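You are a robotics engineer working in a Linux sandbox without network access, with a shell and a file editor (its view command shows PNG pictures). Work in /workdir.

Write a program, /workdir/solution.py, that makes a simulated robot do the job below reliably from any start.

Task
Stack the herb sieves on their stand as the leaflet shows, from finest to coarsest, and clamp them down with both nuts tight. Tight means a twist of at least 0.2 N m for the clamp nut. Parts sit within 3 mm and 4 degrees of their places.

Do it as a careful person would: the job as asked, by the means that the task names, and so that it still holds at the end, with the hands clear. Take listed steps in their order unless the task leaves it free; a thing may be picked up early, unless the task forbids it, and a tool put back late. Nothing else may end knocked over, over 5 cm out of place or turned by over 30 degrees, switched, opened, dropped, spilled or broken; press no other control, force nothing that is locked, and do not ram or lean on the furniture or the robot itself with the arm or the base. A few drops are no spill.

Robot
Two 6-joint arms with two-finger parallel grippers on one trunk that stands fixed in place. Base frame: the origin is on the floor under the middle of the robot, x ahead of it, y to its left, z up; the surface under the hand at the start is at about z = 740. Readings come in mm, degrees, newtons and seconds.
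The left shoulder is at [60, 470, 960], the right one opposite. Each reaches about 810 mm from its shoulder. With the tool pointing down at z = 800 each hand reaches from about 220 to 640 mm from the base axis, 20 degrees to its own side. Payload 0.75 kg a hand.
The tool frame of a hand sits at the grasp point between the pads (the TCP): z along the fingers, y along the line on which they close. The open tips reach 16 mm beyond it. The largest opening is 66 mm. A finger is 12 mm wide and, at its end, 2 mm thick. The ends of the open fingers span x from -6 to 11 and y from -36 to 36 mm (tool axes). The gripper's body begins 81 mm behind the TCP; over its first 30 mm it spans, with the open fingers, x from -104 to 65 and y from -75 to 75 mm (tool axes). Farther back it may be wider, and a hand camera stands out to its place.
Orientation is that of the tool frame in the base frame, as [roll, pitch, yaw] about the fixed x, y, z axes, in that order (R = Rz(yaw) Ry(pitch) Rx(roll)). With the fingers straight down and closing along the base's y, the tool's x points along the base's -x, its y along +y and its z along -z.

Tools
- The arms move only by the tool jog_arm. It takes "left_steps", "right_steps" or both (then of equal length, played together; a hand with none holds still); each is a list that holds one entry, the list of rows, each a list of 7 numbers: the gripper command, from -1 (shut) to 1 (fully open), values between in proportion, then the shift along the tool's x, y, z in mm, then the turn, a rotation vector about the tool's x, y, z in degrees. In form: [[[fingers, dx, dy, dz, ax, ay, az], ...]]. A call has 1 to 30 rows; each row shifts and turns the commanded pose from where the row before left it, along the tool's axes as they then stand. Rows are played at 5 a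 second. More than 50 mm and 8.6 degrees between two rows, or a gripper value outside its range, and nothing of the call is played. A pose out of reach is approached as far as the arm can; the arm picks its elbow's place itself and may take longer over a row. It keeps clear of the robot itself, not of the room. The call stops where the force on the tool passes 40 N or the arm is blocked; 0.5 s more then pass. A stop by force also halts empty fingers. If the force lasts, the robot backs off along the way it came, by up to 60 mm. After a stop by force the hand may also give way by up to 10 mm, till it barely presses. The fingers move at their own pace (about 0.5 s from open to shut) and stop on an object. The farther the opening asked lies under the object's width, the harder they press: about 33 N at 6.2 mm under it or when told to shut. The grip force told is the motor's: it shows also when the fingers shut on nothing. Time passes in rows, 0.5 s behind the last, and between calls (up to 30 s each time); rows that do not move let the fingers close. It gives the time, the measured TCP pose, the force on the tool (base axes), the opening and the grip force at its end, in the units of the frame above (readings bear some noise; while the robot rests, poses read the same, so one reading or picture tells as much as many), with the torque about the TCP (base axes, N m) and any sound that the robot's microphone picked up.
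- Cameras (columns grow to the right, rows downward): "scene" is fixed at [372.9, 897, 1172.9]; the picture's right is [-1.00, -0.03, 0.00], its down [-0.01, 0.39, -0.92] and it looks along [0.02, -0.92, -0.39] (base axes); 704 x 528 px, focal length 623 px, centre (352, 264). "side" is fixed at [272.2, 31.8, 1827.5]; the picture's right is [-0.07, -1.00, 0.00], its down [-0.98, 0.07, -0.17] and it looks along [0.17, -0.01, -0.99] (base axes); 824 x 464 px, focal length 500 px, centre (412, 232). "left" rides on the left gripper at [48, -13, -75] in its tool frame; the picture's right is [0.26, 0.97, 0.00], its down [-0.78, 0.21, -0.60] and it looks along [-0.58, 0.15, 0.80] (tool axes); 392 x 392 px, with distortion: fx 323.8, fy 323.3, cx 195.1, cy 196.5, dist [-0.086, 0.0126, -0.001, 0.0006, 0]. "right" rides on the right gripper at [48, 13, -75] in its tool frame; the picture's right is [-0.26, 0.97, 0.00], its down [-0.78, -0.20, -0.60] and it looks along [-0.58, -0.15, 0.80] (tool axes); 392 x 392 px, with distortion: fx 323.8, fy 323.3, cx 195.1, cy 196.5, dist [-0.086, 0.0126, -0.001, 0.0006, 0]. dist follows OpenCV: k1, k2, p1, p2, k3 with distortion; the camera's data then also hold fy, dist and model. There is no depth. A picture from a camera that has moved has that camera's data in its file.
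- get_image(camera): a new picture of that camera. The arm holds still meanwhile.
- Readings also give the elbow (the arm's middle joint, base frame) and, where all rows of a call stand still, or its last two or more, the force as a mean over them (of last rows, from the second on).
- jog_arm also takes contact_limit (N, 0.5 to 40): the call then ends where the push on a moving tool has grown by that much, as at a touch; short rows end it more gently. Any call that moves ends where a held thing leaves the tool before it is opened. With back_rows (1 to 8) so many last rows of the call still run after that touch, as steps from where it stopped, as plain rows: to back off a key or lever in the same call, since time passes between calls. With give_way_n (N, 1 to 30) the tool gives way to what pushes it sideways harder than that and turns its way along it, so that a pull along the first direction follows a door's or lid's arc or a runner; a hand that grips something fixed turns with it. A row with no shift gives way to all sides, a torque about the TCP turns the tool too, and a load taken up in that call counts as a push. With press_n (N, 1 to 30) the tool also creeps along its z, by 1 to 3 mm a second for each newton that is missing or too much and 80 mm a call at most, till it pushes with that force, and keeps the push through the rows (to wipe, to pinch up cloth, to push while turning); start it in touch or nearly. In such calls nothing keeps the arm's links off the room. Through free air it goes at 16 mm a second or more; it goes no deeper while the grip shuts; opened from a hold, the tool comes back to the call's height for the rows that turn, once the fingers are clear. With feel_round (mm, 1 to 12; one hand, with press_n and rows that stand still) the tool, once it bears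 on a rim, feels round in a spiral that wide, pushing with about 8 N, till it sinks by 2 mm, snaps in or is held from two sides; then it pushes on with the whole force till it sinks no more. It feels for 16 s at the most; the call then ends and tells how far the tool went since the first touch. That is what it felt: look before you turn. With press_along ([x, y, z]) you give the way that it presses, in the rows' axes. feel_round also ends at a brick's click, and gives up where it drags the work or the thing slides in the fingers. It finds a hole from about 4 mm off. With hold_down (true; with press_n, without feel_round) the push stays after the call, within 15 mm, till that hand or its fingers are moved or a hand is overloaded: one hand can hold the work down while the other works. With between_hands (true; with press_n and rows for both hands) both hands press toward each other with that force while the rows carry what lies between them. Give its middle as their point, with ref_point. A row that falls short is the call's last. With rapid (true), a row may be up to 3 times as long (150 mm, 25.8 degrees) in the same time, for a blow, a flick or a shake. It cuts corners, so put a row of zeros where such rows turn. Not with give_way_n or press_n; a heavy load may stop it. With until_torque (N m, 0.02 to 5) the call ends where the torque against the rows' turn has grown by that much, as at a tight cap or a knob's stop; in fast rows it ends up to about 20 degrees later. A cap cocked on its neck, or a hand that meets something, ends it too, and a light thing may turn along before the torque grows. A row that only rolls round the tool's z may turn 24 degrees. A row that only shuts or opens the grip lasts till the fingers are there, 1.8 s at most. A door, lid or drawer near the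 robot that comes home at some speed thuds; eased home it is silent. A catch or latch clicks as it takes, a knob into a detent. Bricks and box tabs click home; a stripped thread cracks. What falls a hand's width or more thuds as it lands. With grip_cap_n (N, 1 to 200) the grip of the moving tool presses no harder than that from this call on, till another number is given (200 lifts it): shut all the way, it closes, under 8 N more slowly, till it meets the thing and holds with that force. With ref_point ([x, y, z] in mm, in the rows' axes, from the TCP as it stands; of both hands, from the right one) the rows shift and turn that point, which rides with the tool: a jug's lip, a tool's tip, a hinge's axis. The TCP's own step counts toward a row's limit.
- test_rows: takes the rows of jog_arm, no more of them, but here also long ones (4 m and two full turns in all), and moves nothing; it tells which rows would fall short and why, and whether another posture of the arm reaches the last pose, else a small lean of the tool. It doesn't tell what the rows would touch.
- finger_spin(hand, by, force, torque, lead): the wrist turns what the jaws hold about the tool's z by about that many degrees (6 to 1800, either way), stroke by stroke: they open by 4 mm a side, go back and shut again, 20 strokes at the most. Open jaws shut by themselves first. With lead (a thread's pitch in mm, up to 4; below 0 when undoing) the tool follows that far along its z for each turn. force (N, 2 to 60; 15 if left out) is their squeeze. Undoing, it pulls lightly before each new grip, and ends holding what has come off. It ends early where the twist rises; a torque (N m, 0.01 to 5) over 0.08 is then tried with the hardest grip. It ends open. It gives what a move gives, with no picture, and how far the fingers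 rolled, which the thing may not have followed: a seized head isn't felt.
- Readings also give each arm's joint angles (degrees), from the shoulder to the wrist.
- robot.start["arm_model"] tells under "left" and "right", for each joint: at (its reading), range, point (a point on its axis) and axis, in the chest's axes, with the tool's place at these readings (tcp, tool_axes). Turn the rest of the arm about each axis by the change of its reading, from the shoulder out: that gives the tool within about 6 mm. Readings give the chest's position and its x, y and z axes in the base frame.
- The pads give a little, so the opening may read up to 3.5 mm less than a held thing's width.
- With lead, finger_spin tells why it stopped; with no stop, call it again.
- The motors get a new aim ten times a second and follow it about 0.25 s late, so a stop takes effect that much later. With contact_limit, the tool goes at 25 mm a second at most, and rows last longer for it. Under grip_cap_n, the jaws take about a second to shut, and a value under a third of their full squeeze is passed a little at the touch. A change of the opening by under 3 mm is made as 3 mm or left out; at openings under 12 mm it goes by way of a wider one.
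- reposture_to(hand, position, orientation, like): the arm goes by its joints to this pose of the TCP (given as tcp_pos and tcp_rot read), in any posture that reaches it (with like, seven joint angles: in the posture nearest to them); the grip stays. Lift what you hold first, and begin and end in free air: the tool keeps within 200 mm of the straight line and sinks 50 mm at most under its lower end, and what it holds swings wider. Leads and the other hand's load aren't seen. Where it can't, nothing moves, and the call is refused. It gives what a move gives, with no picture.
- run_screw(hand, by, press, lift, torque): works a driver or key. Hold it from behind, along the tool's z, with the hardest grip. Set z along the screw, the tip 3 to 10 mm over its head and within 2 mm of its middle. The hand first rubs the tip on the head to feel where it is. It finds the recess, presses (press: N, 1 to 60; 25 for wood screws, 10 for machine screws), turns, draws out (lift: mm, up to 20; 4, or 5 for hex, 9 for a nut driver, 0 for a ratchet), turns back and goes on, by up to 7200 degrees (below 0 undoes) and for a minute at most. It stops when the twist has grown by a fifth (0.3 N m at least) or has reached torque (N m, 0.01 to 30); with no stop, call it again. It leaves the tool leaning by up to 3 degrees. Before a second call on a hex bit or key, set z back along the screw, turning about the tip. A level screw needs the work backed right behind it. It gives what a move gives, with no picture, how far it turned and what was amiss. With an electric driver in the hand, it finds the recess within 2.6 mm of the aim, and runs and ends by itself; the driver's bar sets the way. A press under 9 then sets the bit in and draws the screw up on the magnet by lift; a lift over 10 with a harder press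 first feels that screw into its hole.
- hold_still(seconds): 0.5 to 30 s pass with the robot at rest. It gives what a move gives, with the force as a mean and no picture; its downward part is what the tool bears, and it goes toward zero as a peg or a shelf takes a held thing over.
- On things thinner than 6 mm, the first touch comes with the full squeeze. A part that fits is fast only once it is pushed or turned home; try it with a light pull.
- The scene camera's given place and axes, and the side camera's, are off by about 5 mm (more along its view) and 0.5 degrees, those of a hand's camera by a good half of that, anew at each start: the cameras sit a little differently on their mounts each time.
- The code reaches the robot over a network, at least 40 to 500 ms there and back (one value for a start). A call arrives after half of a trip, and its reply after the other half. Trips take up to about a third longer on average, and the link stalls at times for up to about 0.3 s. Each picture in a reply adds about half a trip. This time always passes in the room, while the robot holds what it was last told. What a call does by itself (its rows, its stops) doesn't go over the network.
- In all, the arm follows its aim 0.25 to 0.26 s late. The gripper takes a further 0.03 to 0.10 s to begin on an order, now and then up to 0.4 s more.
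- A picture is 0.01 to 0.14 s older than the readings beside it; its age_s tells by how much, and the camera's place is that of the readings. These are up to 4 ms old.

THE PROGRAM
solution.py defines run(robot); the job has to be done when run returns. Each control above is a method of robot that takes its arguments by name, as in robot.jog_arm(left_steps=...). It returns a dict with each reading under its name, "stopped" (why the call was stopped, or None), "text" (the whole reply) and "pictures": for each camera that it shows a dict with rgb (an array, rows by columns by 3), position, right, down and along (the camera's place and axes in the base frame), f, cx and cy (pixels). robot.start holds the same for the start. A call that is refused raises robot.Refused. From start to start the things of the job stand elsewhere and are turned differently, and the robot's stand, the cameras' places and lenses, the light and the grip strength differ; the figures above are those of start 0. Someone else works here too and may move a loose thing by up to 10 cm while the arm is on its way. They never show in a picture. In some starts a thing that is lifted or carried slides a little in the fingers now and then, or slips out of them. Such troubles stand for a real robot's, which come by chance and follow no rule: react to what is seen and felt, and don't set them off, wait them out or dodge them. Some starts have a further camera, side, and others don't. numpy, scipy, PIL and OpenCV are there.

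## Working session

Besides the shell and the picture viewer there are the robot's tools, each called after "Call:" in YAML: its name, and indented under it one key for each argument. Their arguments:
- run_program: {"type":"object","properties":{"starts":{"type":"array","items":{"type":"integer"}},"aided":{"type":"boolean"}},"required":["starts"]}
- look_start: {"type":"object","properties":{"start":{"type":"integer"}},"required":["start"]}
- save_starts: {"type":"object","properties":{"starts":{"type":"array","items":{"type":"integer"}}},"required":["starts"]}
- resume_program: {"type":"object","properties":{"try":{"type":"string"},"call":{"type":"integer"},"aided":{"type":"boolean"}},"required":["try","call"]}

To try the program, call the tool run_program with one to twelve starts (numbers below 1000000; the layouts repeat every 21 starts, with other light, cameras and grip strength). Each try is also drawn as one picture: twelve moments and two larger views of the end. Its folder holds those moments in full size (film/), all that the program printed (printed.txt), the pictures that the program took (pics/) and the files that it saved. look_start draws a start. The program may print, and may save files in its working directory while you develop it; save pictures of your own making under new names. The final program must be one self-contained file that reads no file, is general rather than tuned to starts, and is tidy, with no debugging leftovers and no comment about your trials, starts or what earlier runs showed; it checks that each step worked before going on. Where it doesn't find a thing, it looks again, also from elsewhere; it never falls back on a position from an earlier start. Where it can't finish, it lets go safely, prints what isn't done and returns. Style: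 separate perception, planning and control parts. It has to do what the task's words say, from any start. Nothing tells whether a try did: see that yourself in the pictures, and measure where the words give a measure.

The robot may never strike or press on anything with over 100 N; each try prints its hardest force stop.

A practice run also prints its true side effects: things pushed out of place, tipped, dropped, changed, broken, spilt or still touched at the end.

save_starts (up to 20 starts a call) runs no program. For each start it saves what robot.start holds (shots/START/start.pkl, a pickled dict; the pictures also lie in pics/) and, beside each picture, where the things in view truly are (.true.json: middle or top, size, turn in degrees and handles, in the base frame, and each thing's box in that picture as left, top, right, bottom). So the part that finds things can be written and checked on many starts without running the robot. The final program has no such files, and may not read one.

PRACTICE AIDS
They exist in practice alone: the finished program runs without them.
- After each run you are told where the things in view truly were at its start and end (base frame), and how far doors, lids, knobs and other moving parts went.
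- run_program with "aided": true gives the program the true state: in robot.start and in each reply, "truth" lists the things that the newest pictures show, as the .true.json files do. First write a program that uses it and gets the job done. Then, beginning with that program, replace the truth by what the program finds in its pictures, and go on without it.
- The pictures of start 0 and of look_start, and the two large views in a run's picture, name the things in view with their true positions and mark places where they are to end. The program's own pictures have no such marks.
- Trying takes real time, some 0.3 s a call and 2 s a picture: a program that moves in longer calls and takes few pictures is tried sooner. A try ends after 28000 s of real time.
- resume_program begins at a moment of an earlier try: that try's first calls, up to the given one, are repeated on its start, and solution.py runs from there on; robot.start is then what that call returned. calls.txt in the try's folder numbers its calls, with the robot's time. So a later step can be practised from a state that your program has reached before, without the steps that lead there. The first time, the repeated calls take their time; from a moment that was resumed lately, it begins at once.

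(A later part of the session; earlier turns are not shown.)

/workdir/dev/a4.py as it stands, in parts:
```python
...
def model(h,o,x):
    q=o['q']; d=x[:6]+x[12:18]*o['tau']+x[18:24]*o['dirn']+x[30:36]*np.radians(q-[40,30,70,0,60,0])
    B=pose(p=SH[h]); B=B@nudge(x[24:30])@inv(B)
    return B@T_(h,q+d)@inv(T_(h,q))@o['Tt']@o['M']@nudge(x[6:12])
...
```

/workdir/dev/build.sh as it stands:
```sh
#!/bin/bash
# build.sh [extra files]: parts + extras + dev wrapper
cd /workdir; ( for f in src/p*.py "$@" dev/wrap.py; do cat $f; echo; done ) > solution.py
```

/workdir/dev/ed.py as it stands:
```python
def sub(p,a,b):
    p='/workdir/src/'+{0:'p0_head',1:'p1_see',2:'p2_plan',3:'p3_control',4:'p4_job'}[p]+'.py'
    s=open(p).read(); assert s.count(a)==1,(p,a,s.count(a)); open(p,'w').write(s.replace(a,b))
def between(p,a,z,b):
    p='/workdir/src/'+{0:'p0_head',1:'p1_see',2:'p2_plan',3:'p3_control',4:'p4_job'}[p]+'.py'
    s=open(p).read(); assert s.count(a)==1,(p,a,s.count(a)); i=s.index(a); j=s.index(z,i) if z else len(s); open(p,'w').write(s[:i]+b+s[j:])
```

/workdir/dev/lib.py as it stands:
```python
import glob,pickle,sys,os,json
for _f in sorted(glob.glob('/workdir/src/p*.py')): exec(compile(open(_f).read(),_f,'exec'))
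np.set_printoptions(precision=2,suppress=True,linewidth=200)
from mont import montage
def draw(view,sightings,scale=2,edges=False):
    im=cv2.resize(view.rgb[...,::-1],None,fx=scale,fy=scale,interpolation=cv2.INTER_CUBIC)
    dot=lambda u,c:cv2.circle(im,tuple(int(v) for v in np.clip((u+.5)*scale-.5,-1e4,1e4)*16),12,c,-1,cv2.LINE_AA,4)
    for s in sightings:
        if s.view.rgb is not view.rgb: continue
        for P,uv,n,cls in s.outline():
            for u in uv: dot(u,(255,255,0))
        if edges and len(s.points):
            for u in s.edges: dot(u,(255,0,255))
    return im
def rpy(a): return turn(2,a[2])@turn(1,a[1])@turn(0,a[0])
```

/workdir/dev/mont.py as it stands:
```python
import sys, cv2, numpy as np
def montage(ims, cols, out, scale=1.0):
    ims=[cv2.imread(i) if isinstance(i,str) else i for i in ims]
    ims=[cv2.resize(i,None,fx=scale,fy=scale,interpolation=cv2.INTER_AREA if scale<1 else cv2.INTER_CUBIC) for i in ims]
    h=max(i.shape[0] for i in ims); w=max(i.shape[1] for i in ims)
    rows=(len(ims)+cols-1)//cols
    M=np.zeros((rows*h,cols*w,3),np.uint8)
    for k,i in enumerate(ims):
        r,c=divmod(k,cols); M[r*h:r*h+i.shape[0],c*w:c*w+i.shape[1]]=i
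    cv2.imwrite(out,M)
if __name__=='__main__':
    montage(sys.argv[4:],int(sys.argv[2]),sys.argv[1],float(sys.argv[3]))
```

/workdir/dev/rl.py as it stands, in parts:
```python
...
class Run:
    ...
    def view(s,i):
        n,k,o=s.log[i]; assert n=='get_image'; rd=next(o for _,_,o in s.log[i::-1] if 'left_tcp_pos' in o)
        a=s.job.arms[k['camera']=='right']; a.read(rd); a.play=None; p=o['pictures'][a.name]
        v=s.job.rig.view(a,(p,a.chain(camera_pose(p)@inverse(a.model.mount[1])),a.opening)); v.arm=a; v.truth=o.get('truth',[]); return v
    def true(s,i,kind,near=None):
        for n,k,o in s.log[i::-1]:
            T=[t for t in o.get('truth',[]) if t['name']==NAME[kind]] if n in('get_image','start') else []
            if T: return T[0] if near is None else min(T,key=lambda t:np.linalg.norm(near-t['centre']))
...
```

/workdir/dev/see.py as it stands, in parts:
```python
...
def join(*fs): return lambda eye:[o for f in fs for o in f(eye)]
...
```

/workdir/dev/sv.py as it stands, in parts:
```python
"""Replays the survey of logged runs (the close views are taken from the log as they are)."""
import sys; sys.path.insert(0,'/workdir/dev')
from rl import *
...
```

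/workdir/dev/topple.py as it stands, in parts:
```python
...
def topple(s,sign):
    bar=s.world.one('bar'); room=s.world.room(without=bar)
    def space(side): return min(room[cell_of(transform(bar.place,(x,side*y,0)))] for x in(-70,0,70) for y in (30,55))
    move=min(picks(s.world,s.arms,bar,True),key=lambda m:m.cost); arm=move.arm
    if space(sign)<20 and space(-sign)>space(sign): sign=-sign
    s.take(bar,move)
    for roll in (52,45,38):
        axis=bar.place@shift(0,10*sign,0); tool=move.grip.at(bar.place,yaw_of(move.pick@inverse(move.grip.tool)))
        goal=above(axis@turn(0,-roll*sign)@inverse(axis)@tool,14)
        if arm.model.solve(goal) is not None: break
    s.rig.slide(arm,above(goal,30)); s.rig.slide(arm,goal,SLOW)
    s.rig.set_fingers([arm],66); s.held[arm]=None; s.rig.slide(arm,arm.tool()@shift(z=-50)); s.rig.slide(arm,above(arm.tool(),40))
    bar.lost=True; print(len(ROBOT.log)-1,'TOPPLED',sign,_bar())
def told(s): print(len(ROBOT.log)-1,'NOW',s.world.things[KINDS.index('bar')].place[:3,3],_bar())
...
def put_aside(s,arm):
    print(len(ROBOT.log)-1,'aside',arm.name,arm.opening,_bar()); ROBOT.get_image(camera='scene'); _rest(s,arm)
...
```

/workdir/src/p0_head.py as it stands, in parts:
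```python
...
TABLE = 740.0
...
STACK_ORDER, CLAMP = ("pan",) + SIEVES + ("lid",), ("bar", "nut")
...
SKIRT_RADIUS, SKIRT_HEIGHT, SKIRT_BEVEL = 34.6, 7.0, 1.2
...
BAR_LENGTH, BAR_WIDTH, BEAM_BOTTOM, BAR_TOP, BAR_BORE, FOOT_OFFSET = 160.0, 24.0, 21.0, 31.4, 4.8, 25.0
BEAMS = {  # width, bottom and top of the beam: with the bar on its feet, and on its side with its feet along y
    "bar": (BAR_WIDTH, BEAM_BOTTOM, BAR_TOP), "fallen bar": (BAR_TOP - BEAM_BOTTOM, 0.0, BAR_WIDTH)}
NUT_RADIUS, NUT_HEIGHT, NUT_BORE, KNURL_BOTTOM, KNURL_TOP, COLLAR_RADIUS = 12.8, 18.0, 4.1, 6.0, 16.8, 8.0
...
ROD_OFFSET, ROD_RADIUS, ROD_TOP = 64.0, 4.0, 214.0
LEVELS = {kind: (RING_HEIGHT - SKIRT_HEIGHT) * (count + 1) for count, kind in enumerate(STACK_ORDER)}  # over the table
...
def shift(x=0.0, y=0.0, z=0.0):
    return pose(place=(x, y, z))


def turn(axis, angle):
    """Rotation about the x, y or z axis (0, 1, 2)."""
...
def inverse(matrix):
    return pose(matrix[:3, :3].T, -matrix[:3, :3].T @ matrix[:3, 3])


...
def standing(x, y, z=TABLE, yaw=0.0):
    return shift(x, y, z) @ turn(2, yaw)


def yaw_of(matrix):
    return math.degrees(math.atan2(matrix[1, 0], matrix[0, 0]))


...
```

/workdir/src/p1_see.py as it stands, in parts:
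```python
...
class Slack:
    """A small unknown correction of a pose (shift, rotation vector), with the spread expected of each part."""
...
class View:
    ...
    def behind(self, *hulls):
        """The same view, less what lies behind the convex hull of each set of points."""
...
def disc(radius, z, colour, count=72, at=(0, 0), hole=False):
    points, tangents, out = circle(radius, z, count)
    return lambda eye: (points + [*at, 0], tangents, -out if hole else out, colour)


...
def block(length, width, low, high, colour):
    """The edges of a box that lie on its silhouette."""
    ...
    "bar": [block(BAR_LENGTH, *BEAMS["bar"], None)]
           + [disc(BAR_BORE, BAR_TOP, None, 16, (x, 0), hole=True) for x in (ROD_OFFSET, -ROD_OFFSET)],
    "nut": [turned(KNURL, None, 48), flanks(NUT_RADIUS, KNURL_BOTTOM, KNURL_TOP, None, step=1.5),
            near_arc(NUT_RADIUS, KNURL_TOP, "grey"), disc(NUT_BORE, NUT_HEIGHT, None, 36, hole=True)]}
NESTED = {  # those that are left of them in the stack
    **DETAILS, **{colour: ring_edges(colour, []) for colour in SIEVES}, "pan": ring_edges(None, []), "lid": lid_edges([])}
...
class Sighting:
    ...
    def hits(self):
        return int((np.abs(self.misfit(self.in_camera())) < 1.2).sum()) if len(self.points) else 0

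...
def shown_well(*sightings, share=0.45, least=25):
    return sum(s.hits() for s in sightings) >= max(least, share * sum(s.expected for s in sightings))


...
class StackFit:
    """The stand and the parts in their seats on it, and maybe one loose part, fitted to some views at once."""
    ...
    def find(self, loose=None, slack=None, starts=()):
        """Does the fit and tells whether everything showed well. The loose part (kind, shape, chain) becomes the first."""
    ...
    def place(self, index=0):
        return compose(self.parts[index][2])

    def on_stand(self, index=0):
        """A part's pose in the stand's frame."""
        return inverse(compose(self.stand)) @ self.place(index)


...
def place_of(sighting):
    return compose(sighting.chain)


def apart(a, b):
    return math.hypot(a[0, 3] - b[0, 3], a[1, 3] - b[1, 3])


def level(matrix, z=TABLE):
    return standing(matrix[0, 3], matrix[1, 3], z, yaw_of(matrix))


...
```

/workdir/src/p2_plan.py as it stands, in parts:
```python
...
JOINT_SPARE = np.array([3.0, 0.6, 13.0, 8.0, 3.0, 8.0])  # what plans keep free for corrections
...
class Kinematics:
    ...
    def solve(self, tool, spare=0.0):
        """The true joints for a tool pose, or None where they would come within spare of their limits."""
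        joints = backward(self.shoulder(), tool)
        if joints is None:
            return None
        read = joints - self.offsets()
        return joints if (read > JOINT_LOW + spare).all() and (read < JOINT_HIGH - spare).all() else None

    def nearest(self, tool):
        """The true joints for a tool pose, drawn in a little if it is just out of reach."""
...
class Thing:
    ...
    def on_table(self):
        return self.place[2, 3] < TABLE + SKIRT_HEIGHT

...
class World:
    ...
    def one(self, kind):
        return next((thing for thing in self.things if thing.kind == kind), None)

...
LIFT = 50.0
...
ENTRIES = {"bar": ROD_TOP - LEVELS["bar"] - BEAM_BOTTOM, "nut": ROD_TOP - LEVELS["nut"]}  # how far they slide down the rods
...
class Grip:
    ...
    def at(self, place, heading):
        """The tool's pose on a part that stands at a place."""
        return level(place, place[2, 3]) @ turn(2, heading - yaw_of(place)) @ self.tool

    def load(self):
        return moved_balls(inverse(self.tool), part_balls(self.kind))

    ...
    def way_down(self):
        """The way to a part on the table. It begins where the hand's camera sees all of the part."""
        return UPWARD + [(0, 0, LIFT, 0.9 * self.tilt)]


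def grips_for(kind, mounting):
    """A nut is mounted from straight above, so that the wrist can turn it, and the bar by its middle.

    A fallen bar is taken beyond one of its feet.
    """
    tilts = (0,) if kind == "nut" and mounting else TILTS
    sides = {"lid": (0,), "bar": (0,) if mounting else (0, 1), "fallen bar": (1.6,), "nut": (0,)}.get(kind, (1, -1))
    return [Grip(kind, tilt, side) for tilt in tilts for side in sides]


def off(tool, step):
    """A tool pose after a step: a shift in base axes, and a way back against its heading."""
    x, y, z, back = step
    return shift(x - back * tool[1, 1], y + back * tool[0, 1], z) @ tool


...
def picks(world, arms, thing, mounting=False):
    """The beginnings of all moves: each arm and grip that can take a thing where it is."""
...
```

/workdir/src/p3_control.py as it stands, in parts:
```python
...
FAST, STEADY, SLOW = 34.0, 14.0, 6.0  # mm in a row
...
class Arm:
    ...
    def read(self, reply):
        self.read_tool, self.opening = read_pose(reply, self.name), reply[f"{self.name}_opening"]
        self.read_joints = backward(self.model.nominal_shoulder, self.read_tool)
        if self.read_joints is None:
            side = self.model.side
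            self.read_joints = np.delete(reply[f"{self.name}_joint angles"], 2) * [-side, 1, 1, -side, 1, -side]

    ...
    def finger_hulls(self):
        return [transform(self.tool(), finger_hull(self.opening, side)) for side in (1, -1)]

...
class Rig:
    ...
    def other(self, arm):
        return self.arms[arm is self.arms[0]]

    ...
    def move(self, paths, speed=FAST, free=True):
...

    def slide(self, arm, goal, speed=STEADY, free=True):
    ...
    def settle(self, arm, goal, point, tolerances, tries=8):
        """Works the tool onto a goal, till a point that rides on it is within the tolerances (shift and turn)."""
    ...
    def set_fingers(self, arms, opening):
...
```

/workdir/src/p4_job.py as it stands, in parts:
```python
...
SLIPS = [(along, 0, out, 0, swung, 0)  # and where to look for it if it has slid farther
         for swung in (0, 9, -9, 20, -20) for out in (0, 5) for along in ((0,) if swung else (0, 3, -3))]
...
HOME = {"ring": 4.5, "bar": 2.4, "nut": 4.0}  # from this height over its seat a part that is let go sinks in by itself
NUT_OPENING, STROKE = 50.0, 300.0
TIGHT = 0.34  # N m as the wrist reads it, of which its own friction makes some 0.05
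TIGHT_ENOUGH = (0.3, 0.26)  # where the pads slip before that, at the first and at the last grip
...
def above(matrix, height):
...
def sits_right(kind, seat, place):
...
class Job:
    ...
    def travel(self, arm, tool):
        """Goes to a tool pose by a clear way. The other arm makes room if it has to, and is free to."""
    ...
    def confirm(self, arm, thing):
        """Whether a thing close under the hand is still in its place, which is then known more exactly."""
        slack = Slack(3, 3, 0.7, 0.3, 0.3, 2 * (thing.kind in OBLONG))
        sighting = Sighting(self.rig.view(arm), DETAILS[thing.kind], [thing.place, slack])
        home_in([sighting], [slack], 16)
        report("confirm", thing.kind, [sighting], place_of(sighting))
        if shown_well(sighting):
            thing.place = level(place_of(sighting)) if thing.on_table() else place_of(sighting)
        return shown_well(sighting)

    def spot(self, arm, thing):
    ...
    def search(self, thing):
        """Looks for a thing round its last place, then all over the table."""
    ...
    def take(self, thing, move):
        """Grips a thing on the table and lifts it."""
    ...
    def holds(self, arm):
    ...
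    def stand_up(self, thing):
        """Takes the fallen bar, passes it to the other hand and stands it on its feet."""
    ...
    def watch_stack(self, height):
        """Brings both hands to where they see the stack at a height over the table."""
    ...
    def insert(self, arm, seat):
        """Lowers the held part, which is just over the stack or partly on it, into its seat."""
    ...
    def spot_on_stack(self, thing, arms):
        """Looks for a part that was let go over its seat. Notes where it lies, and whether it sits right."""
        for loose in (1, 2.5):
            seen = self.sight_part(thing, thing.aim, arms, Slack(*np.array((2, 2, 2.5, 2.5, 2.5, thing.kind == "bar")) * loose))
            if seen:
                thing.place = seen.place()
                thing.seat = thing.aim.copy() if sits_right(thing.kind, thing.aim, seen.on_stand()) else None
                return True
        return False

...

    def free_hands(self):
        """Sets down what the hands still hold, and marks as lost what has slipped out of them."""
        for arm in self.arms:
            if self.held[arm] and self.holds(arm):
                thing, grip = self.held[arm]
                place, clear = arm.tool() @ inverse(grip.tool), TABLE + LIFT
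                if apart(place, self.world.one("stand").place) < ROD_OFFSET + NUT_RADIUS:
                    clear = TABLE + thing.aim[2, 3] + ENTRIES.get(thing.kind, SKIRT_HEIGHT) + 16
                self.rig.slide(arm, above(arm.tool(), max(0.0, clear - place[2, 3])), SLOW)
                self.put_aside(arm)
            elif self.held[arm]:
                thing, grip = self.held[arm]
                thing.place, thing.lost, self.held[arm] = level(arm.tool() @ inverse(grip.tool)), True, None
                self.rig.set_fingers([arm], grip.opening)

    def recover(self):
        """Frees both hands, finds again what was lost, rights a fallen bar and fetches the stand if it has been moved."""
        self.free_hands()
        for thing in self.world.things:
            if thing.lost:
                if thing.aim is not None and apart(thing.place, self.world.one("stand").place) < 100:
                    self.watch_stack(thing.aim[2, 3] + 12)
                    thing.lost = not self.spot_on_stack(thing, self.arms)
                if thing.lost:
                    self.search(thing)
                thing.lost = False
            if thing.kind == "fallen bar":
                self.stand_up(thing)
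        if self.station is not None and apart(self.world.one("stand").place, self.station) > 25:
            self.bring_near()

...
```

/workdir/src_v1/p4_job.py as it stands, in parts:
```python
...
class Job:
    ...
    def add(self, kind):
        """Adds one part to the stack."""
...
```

View /tmp/v.png

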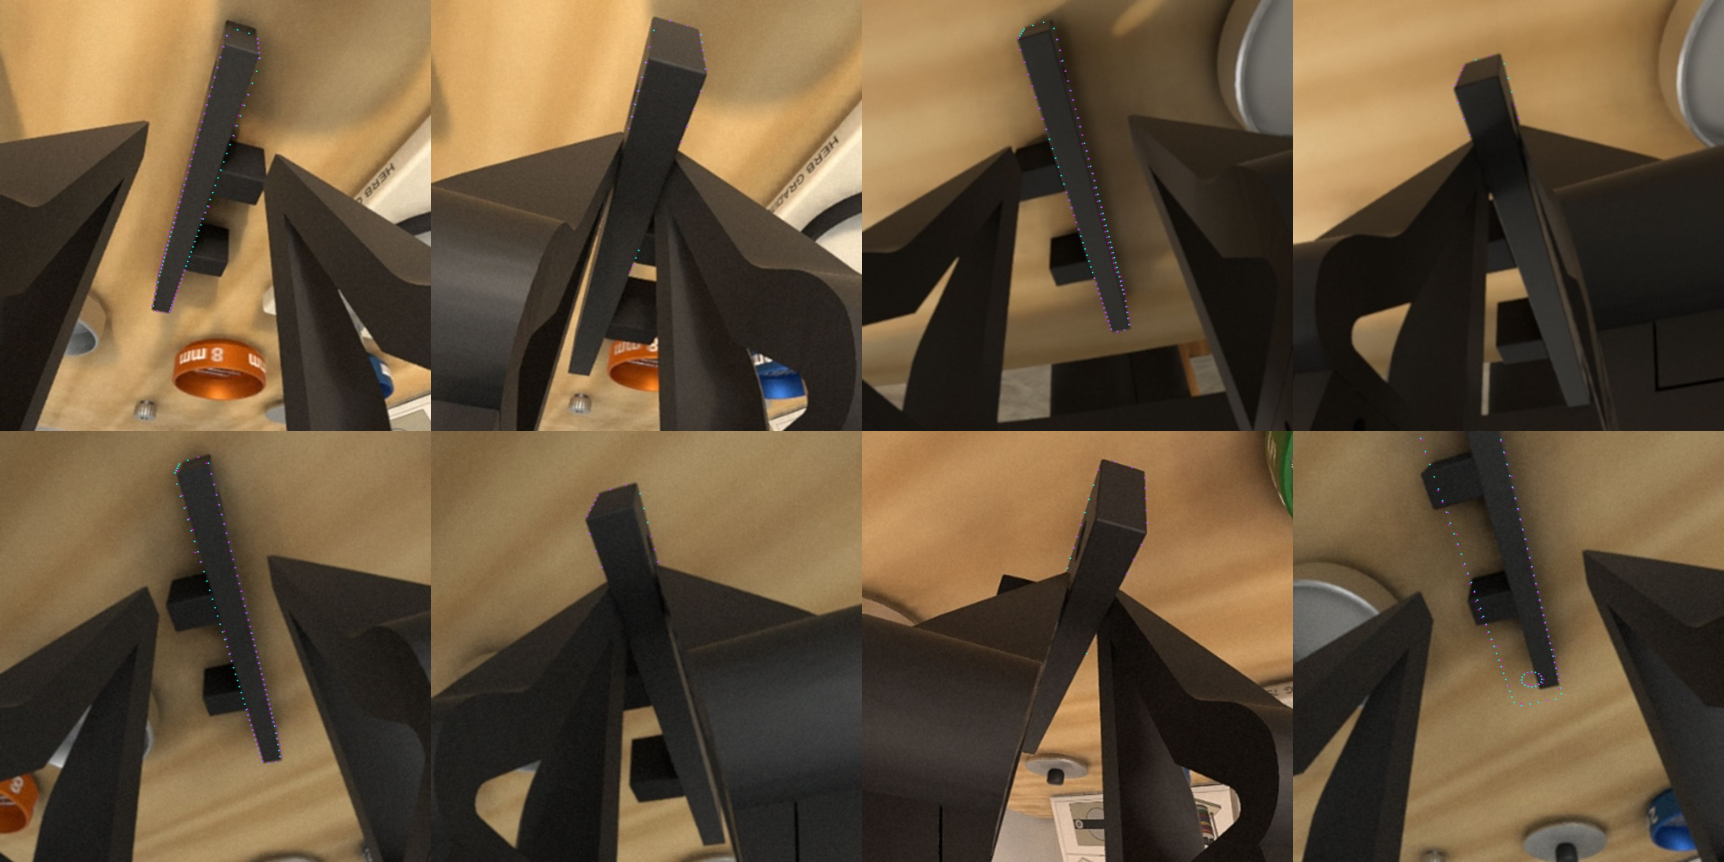

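```bash
cd /workdir && python3 - <<'P'
import sys; sys.path.insert(0,'/workdir/dev')
from ed import *
sub(1,'''           + [disc(BAR_BORE, BAR_TOP, None, 16, (x, 0), hole=True) for x in (ROD_OFFSET, -ROD_OFFSET)],
''','''           + [disc(BAR_BORE, BAR_TOP, None, 16, (x, 0), hole=True) for x in (ROD_OFFSET, -ROD_OFFSET)],
    "fallen bar": [block(BAR_LENGTH, *BEAMS["fallen bar"], None)],
''')
sub(4,'''        if shown_well(sighting):
            thing.place = level(place_of(sighting)) if thing.on_table() else place_of(sighting)
        return shown_well(sighting)
''','''        if not shown_well(sighting, share=0.7 if thing.kind == "bar" else 0.45):  # half of its outline fits a fallen bar too
            return False
        thing.place = level(place_of(sighting)) if thing.on_table() else place_of(sighting)
        return True
''')
sub(2,'"fallen bar": (1.6,)','"fallen bar": (1.65,)')
s=open('dev/topple.py').read()
i=s.index("    s.take(bar,move)"); j=s.index("    bar.lost=True;")
s=s[:i]+'''    s.rig.set_fingers([arm],66); s.travel(arm,off(move.pick,move.grip.way_down()[-1])); s.confirm(arm,bar)
    tool=above(move.grip.at(bar.place,yaw_of(move.pick@inverse(move.grip.tool))),7); way=bar.place[:3,1]*sign
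    s.rig.slide(arm,shift(*way*12)@above(tool,20)); s.rig.slide(arm,shift(*way*12)@tool,SLOW); s.rig.settle(arm,shift(*way*12)@tool,np.eye(4),(2,2,1,2,2,2),3)
    s.rig.slide(arm,shift(*way*42)@tool,SLOW,free=False); s.rig.slide(arm,above(arm.tool(),50)); LEAST.append(LEAST.pop(0))
'''+s[j:]
s+='''LEAST=[20,46,35]
_grips_for=grips_for
def grips_for(kind,mounting):
    gs=_grips_for(kind,mounting)
    for g in gs: g.cost+=3*(kind=='fallen bar' and g.tilt<LEAST[0])
    return gs
'''
open('dev/topple.py','w').write(s)
P
dev/build.sh dev/topple.py
```

```text
(no output)
```

Call:
run_program:
  starts: [2,13,9]
  aided: true

```text
start 2: the program ran to its end; ended at 202 s after 96 calls; force stops 0; side effects: none; picture: runs/044_start2/film.png
truly, at the start (base frame, mm): catch pan middle [324.0, -124.0, 753.0], turned -150.0 degrees; green sieve middle [320.0, 238.0, 753.0], turned 168.0 degrees; red sieve middle [412.0, 426.0, 753.0], turned 42.0 degrees; blue sieve middle [434.0, -393.0, 753.0], turned 66.0 degrees; yellow sieve middle [641.0, 330.0, 753.0], turned -109.0 degrees; purple sieve middle [674.0, 194.0, 753.0], turned -169.0 degrees; orange sieve middle [321.0, 56.0, 753.0], turned 58.0 degrees; sieve lid middle [591.0, -227.0, 753.0], turned 108.0 degrees; clamp bar middle [420.0, 71.0, 755.0], turned -88.0 degrees; clamp nut middle [523.0, 320.0, 749.0], turned -60.0 degrees; clamp nut middle [610.0, 84.0, 749.0], turned 88.0 degrees; sieve stand middle [520.0, 80.0, 847.0], turned -90.0 degrees
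truly, at the end (base frame, mm): catch pan middle [324.0, -124.0, 753.0], turned -150.0 degrees; green sieve middle [320.0, 238.0, 753.0], turned 168.0 degrees; red sieve middle [412.0, 426.0, 753.0], turned 42.0 degrees; blue sieve middle [434.0, -393.0, 753.0], turned 66.0 degrees; yellow sieve middle [641.0, 330.0, 753.0], turned -109.0 degrees; purple sieve middle [674.0, 194.0, 753.0], turned -169.0 degrees; orange sieve middle [306.0, 54.0, 753.0], turned 63.0 degrees; sieve lid middle [591.0, -227.0, 753.0], turned 108.0 degrees; clamp bar middle [399.0, 71.0, 755.0], turned -86.0 degrees; clamp nut middle [523.0, 320.0, 749.0], turned -60.0 degrees; clamp nut middle [610.0, 84.0, 749.0], turned 88.0 degrees; sieve stand middle [520.0, 80.0, 847.0], turned -90.0 degrees; leaflet middle [792.0, -174.0, 873.0], turned -92.0 degrees
59 TOPPLED 1 [([399.0, 71.0, 755.0], 0, -86.0)]
65 NOW [517.5  83.2 898.1] [([399.0, 71.0, 755.0], 0, -86.0)]
74 TOPPLED 1 [([399.0, 71.0, 755.0], 0, -86.0)]
80 NOW [515.   83.3 903.1] [([399.0, 71.0, 755.0], 0, -86.0)]
89 TOPPLED 1 [([399.0, 71.0, 755.0], 0, -86.0)]
95 NOW [518.5  85.6 903.6] [([399.0, 71.0, 755.0], 0, -86.0)]
The sieves are stacked and clamped.
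calls 96 pics 41 cpu 53

start 13: the program ran to its end; ended at 195 s after 102 calls; force stops 0; side effects: none; picture: runs/044_start13/film.png
truly, at the start (base frame, mm): catch pan middle [359.0, -307.0, 753.0], turned -62.0 degrees; green sieve middle [273.0, 175.0, 753.0], turned 53.0 degrees; red sieve middle [343.0, 336.0, 753.0], turned -119.0 degrees; blue sieve middle [601.0, -144.0, 753.0], turned -79.0 degrees; yellow sieve middle [591.0, 345.0, 753.0], turned 117.0 degrees; purple sieve middle [657.0, 136.0, 753.0], turned 95.0 degrees; orange sieve middle [316.0, -62.0, 753.0], turned 168.0 degrees; sieve lid middle [441.0, -165.0, 753.0], turned -172.0 degrees; clamp bar middle [432.0, 32.0, 755.0], turned -87.0 degrees; clamp nut middle [541.0, 195.0, 749.0], turned 52.0 degrees; clamp nut middle [600.0, -256.0, 749.0], turned 47.0 degrees; sieve stand middle [520.0, 30.0, 847.0], turned -90.0 degrees; leaflet middle [798.0, -158.0, 873.0], turned -81.0 degrees
truly, at the end (base frame, mm): catch pan middle [359.0, -307.0, 753.0], turned -62.0 degrees; green sieve middle [273.0, 175.0, 753.0], turned 53.0 degrees; red sieve middle [343.0, 336.0, 753.0], turned -119.0 degrees; blue sieve middle [601.0, -144.0, 753.0], turned -79.0 degrees; yellow sieve middle [591.0, 345.0, 753.0], turned 117.0 degrees; purple sieve middle [657.0, 136.0, 753.0], turned 95.0 degrees; orange sieve middle [316.0, -62.0, 753.0], turned 168.0 degrees; sieve lid middle [509.0, -215.0, 753.0], turned -173.0 degrees; clamp bar middle [410.0, 32.0, 755.0], turned -87.0 degrees; clamp nut middle [541.0, 195.0, 749.0], turned 52.0 degrees; clamp nut middle [600.0, -256.0, 749.0], turned 47.0 degrees; sieve stand middle [520.0, 30.0, 847.0], turned -90.0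 degrees; leaflet middle [798.0, -158.0, 873.0], turned -81.0 degrees
60 TOPPLED 1 [([410.0, 32.0, 755.0], 0, -87.0)]
65 NOW [525.5  23.3 899.2] [([410.0, 32.0, 755.0], 0, -87.0)]
77 TOPPLED 1 [([410.0, 32.0, 755.0], 0, -87.0)]
83 NOW [526.6  21.7 901.6] [([410.0, 32.0, 755.0], 0, -87.0)]
95 TOPPLED 1 [([410.0, 32.0, 755.0], 0, -87.0)]
101 NOW [527.4  22.1 899.2] [([410.0, 32.0, 755.0], 0, -87.0)]
The sieves are stacked and clamped.
calls 102 pics 43 cpu 54

start 9: the program ran to its end; ended at 186 s after 87 calls; force stops 0; side effects: none; picture: runs/044_start9/film.png
truly, at the start (base frame, mm): catch pan middle [497.0, -246.0, 753.0], turned 99.0 degrees; green sieve middle [324.0, 129.0, 753.0], turned 83.0 degrees; red sieve middle [510.0, 229.0, 753.0], turned -99.0 degrees; blue sieve middle [561.0, -364.0, 753.0], turned 90.0 degrees; yellow sieve middle [683.0, 259.0, 753.0], turned 113.0 degrees; purple sieve middle [693.0, 114.0, 753.0], turned 106.0 degrees; orange sieve middle [567.0, -129.0, 753.0], turned 170.0 degrees; sieve lid middle [609.0, -239.0, 753.0], turned 169.0 degrees; clamp bar middle [368.0, -126.0, 755.0], turned -169.0 degrees; clamp nut middle [418.0, 265.0, 749.0], turned -132.0 degrees; clamp nut middle [332.0, -66.0, 749.0], turned 78.0 degrees; sieve stand middle [520.0, 30.0, 847.0], turned -90.0 degrees
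truly, at the end (base frame, mm): catch pan middle [497.0, -246.0, 753.0], turned 99.0 degrees; green sieve middle [324.0, 129.0, 753.0], turned 83.0 degrees; red sieve middle [510.0, 229.0, 753.0], turned -99.0 degrees; blue sieve middle [561.0, -364.0, 753.0], turned 90.0 degrees; yellow sieve middle [683.0, 259.0, 753.0], turned 113.0 degrees; purple sieve middle [693.0, 114.0, 753.0], turned 106.0 degrees; orange sieve middle [567.0, -129.0, 753.0], turned 170.0 degrees; sieve lid middle [609.0, -239.0, 753.0], turned 169.0 degrees; clamp bar middle [372.0, -145.0, 755.0], turned -167.0 degrees; clamp nut middle [418.0, 265.0, 749.0], turned -132.0 degrees; clamp nut middle [332.0, -66.0, 749.0], turned 78.0 degrees; sieve stand middle [520.0, 30.0, 847.0], turned -90.0 degrees
60 TOPPLED -1 [([372.0, -147.0, 755.0], 0, -168.0)]
63 NOW [ 373.3 -146.5  740. ] [([372.0, -147.0, 755.0], 0, -168.0)]
71 TOPPLED -1 [([377.0, -166.0, 755.0], 0, -167.0)]
74 NOW [ 377.6 -165.7  740. ] [([377.0, -166.0, 755.0], 0, -167.0)]
83 TOPPLED 1 [([372.0, -145.0, 755.0], 0, -167.0)]
86 NOW [ 373.3 -145.2  740. ] [([372.0, -145.0, 755.0], 0, -167.0)]
The sieves are stacked and clamped.
calls 87 pics 39 cpu 63
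```

```bash
cd /workdir && grep -h seated runs/044_*/report.txt | cut -c1-120; for k in bar nut lid pan green orange; do echo -n "$k: "; grep -h "seated $k" runs/03[3-7]*/report.txt | awk '{split($4,a,"/"); printf "%.2f\n", a[1]/(a[2]+1e-9)}' | sort -n | awk '{v[NR]=$1} END{printf "n=%d low: ",NR; for(i=1;i<=8;i++) printf "%s ",v[i]; print "median",v[int(NR/2)]}'; done; python3 dev/mont.py /tmp/v.png 1 0.7 $(ls runs/044_start2/r*seated* | head -1) $(ls runs/044_start13/r*seated* | head -1)
```

```text
65  seated bar 62/114 all 414/546 rel [  0.4  -0.3 159.3] lean 1.0 | err [110.   -2.  159.8] tilt 0
83  seated bar 49/100 all 363/498 rel [  1.6  -1.3 161.6] lean 1.4 | err [111.2  -3.5 162.1] tilt 0
101  seated bar 53/116 all 405/556 rel [  1.7  -1.1 159. ] lean 0.3 | err [111.4  -3.1 159.5] tilt 0
65  seated bar 61/112 all 510/612 rel [  0.2   0.  159.6] lean 3.8 | err [122.2   9.5 160.1] tilt 0
80  seated bar 48/89 all 428/537 rel [ -1.6   1.1 164.8] lean 0.8 | err [119.4   9.9 165.3] tilt 0
95  seated bar 45/94 all 409/543 rel [  1.8   3.9 165.3] lean 5.5 | err [121.4  13.  165.8] tilt 0
bar: n=21 low: 0.88 0.91 0.93 0.93 0.93 0.93 0.93 0.95 median 0.96
nut: n=344 low: 0.68 0.69 0.69 0.69 0.69 0.69 0.70 0.71 median 0.87
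lid: n=18 low: 0.86 0.87 0.87 0.88 0.89 0.90 0.90 0.90 median 0.90
pan: n=18 low: 0.83 0.86 0.86 0.86 0.87 0.89 0.89 0.90 median 0.91
green: n=18 low: 0.58 0.62 0.62 0.63 0.64 0.65 0.65 0.65 median 0.66
orange: n=18 low: 0.42 0.57 0.59 0.60 0.61 0.62 0.62 0.62 median 0.63
```

View /tmp/v.png

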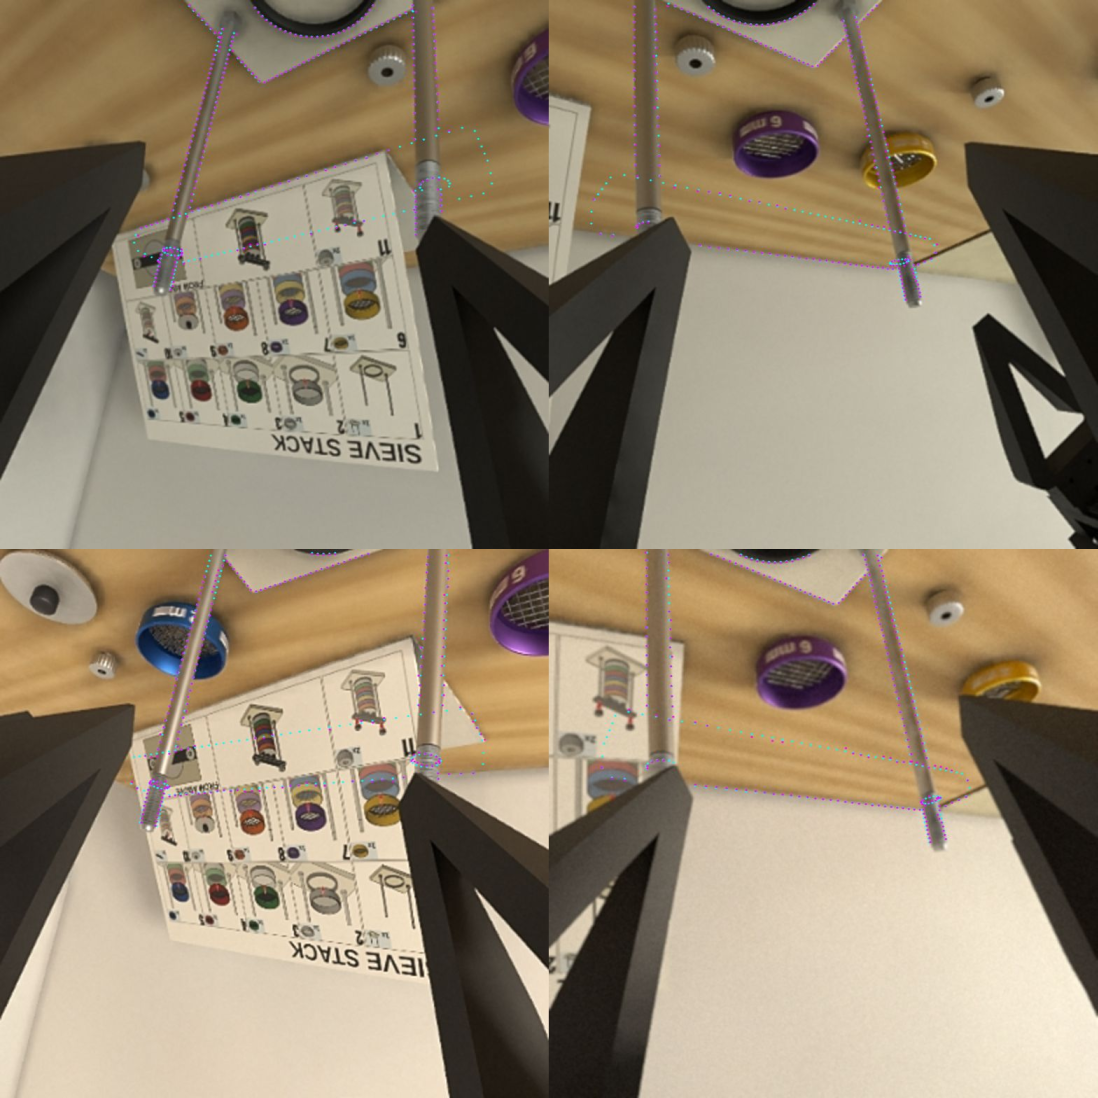

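```bash
cd /workdir && cat dev/rl.py; grep -n "seated\|# cp" runs/037*/report.txt | head -40 | cut -c1-110; ls -d runs/03[3-7]*
```

```text
"""Loads a logged run with the calibration of its first checkpoint."""
from lib import *
import lib,io,zlib
NAME={'pan':'catch pan','lid':'sieve lid','bar':'clamp bar','nut':'clamp nut','stand':'sieve stand',**{c:c+' sieve' for c in SIEVES}}
MID={'pan':13,'lid':13.5,'bar':15.5,'nut':9,'stand':107,**{c:13 for c in SIEVES}}
class U(pickle.Unpickler):
    def persistent_load(s,i): return None if i=='robot' else lib.__dict__[i[2:]]
def cp(path): return U(io.BytesIO(zlib.decompress(open(path,'rb').read()))).load()
class Run:
    def __init__(s,run,base=None):
        s.dir=f'/workdir/runs/{run}'; s.log=pickle.load(open(s.dir+'/log.pkl','rb'))
        s.job=cp(base or sorted(glob.glob(s.dir+'/cp*.bin'))[0])
        s.reports=[(int(f[1:5]),*f[6:-4].split('_')) for f in sorted(os.listdir(s.dir)) if f.endswith('.jpg')]
    def view(s,i):
        n,k,o=s.log[i]; assert n=='get_image'; rd=next(o for _,_,o in s.log[i::-1] if 'left_tcp_pos' in o)
        a=s.job.arms[k['camera']=='right']; a.read(rd); a.play=None; p=o['pictures'][a.name]
        v=s.job.rig.view(a,(p,a.chain(camera_pose(p)@inverse(a.model.mount[1])),a.opening)); v.arm=a; v.truth=o.get('truth',[]); return v
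    def true(s,i,kind,near=None):
        for n,k,o in s.log[i::-1]:
            T=[t for t in o.get('truth',[]) if t['name']==NAME[kind]] if n in('get_image','start') else []
            if T: return T[0] if near is None else min(T,key=lambda t:np.linalg.norm(near-t['centre']))
def mid(kind,place): return transform(place,[0,0,MID[kind]])
6:43  seated nut 117/138 all 625/898 rel [ -5.1 -63.6 194.3] lean 0.1 | err [0.9 0.2 1.3] tilt 0
8:84  seated nut 125/137 all 410/606 rel [  4.5  63.3 193.8] lean 0.5 | err [-0.4  0.3  0.8] tilt 0
runs/033_start30
runs/033_start31
runs/033_start32
runs/033_start33
runs/033_start34
runs/034_start35
runs/034_start36
runs/034_start37
runs/034_start38
runs/034_start39
runs/035_start21
runs/035_start24
runs/035_start26
runs/035_start40
runs/035_start41
runs/036_start24
runs/036_start26
runs/036_start44
runs/036_start46
runs/037_start46
```

```bash
cd /workdir/dev && cat > c6.py <<'P'
from rl import *
ORDER=list(STACK_ORDER)+['bar']
def score(R,i,kinds,kind,aim,loose=1):
    views=[R.view(i-1),R.view(i)]
    views=[v.behind(*R.job.rig.other(v.arm).finger_hulls()) for v in views]
    T=R.true(i,'stand'); place=standing(*T['centre'][:2],yaw=T['yaw'])
    seen=StackFit(views,place,[(k,shift(z=LEVELS[k])) for k in kinds]); slack=Slack(*np.array((2,2,2.5,2.5,2.5,kind=='bar'))*loose)
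    seen.find((kind,NESTED[kind],seen.stand+[aim,slack]),slack,SLIPS[:1])
    return sum(s.hits() for s in seen.loose)/max(1,sum(s.expected for s in seen.loose)),sits_right(kind,aim,seen.on_stand())
res=collections.defaultdict(list)
for run in sys.argv[2:]:
    R=Run(run); done=set()
    for i,tag,kind in R.reports:
        if tag!='seated' or kind in done or kind not in ORDER: continue
        done.add(kind); n=ORDER.index(kind)
        if kind in('pan','green','orange','lid','bar'): res[kind,'true'].append(score(R,i,ORDER[:n],kind,shift(z=LEVELS[kind])))
        for loose in (1,2.5):
            if kind=='bar':
                for x in (64,-64): res['nut','false'].append(score(R,i,ORDER,'nut',shift(x,0,LEVELS['nut']),loose))
            elif kind in('pan','purple','orange','lid'):
                nxt=ORDER[n+1]; res[nxt,'false'].append(score(R,i,ORDER[:n+1],nxt,shift(z=LEVELS[nxt]),loose))
    for i,tag,kind in R.reports:
        if tag=='stand' and R.log[i-1][0]=='get_image' and R.log[i-1][1]!=R.log[i][1]:
            for loose in (1,2.5): res['pan','false'].append(score(R,i,[],'pan',shift(z=LEVELS['pan']),loose))
            break
pickle.dump(dict(res),open(sys.argv[1],'wb'))
P
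(timeout 560 python3 c6.py /tmp/s1.pkl 033_start30 033_start31 033_start32 033_start33 033_start34 034_start35 034_start36 &  timeout 560 python3 c6.py /tmp/s2.pkl 034_start37 034_start38 034_start39 035_start21 035_start40 035_start41 036_start44 ; wait); python3 - <<'P'
import pickle,collections
R=collections.defaultdict(list)
for f in('/tmp/s1.pkl','/tmp/s2.pkl'):
    for k,v in pickle.load(open(f,'rb')).items(): R[k]+=v
for k in sorted(R):
    v=sorted(R[k],reverse=k[1]=='false'); print(k,len(v),' '.join('%.2f%s'%(a,'*'*int(b)) for a,b in v[:12]))
P
```

```text
('bar', 'false') 28 0.62 0.57* 0.57 0.55 0.53* 0.52 0.51 0.51* 0.48 0.46* 0.46* 0.45*
('bar', 'true') 14 0.81* 0.93* 0.94* 0.94* 0.95* 0.95* 0.96* 0.96* 0.97* 0.97* 0.97* 0.97*
('green', 'false') 28 0.11 0.11 0.10 0.09 0.09 0.09* 0.09 0.09 0.08 0.08 0.08* 0.08
('green', 'true') 14 0.62* 0.64* 0.64* 0.65* 0.66* 0.66* 0.67* 0.68* 0.69* 0.69* 0.69* 0.70*
('lid', 'false') 28 0.69* 0.69* 0.69* 0.67 0.66* 0.66* 0.65* 0.65* 0.65* 0.65 0.65 0.64
('lid', 'true') 14 0.87* 0.87* 0.88* 0.89* 0.90* 0.90* 0.90* 0.90* 0.91* 0.92* 0.92* 0.92*
('nut', 'false') 56 0.86 0.83 0.77 0.77 0.73 0.69 0.67 0.50* 0.46* 0.44* 0.44 0.42
('orange', 'false') 28 0.12* 0.11 0.10* 0.10* 0.10* 0.10 0.10* 0.09 0.09* 0.09* 0.09* 0.09*
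('orange', 'true') 14 0.56* 0.58* 0.60* 0.62* 0.64* 0.64* 0.65* 0.66* 0.66* 0.68* 0.70* 0.71*
('pan', 'false') 28 0.63* 0.63 0.62* 0.62 0.61 0.61* 0.60* 0.59* 0.59* 0.59 0.59* 0.59*
('pan', 'true') 14 0.87* 0.89* 0.90* 0.90* 0.91* 0.91* 0.91* 0.91* 0.91* 0.92* 0.92* 0.93*
```

```bash
cd /workdir && python3 - <<'P'
import sys; sys.path.insert(0,'/workdir/dev')
from ed import *
sub(4,'''            if seen:
                thing.place = seen.place()
''','''            if seen and shown_well(*seen.loose, share=PRESENT.get(thing.kind, 0.3)):
                thing.place = seen.place()
''')
sub(4,'''NUT_OPENING, STROKE = 50.0, 300.0
''','''PRESENT = {"pan": 0.72, "lid": 0.72, "bar": 0.66, "nut": 0.52}  # other edges can make up less of a grey part's outline
NUT_OPENING, STROKE = 50.0, 300.0
''')
between(4,'    def free_hands(self):','        if self.station is not None and apart','''    def free_hands(self):
        """Sets down what the hands still hold, and marks as lost what has slipped out of them."""
        for arm in filter(self.held.get, self.arms):
            thing, grip = self.held[arm]
            place, stand = arm.tool() @ inverse(grip.tool), self.world.one("stand").place
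            seat = stand @ thing.aim
            if self.holds(arm):
                clear = TABLE + LIFT
                if apart(place, stand) < ROD_OFFSET + NUT_RADIUS:
                    clear = seat[2, 3] + ENTRIES.get(thing.kind, SKIRT_HEIGHT) + 16
                self.rig.slide(arm, above(arm.tool(), max(0.0, clear - place[2, 3])), SLOW)
                self.put_aside(arm)
            else:
                over_seat = apart(place, seat) < 60 and place[2, 3] > seat[2, 3] - 8
                thing.place, thing.lost, self.held[arm] = seat if over_seat else level(place), True, None
                self.rig.set_fingers([arm], grip.opening)

    def recover(self):
        """Frees both hands, finds again what was lost, rights a fallen bar and fetches the stand if it has been moved."""
        self.free_hands()
        for thing in self.world.things:
            if thing.lost and not thing.on_table():
                self.watch_stack(thing.aim[2, 3] + 12)
                thing.lost = not self.spot_on_stack(thing, self.arms)
            if thing.lost:
                self.search(thing)
                thing.lost = False
            if thing.kind == "fallen bar":
                self.stand_up(thing)
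''')
s=open('dev/topple.py').read()
i=s.index("    move=min(picks("); j=s.index("    bar.lost=True;")
s=s[:i]+'''    def goal(move,sign,roll):
        axis=bar.place@shift(0,10*sign,0); tool=move.grip.at(bar.place,yaw_of(move.pick@inverse(move.grip.tool)))
        return above(axis@turn(0,-roll*sign)@inverse(axis)@tool,16)
    signs=[x for x in (sign,-sign) if space(x)>12] or [max((1,-1),key=space)]
    move,sign,roll=next((m,x,r) for r in (58,50,44) for x in signs for m in sorted(picks(s.world,s.arms,bar,True),key=lambda m:m.cost)
        if all(m.arm.model.solve(above(goal(m,x,r*k),h),JOINT_SPARE) is not None for k in(.3,.6,1) for h in (0,35)))
    arm=move.arm; s.take(bar,move); g=goal(move,sign,roll)
    s.rig.slide(arm,above(g,30)); s.rig.slide(arm,g,SLOW)
    s.rig.set_fingers([arm],66); s.held[arm]=None; s.rig.move({arm:[arm.model.nearest(arm.tool()@shift(z=-25))]}); s.rig.slide(arm,above(move.pick,70)); LEAST.append(LEAST.pop(0))
'''+s[j:]
open('dev/topple.py','w').write(s)
P
dev/build.sh dev/topple.py
```

```text
(no output)
```

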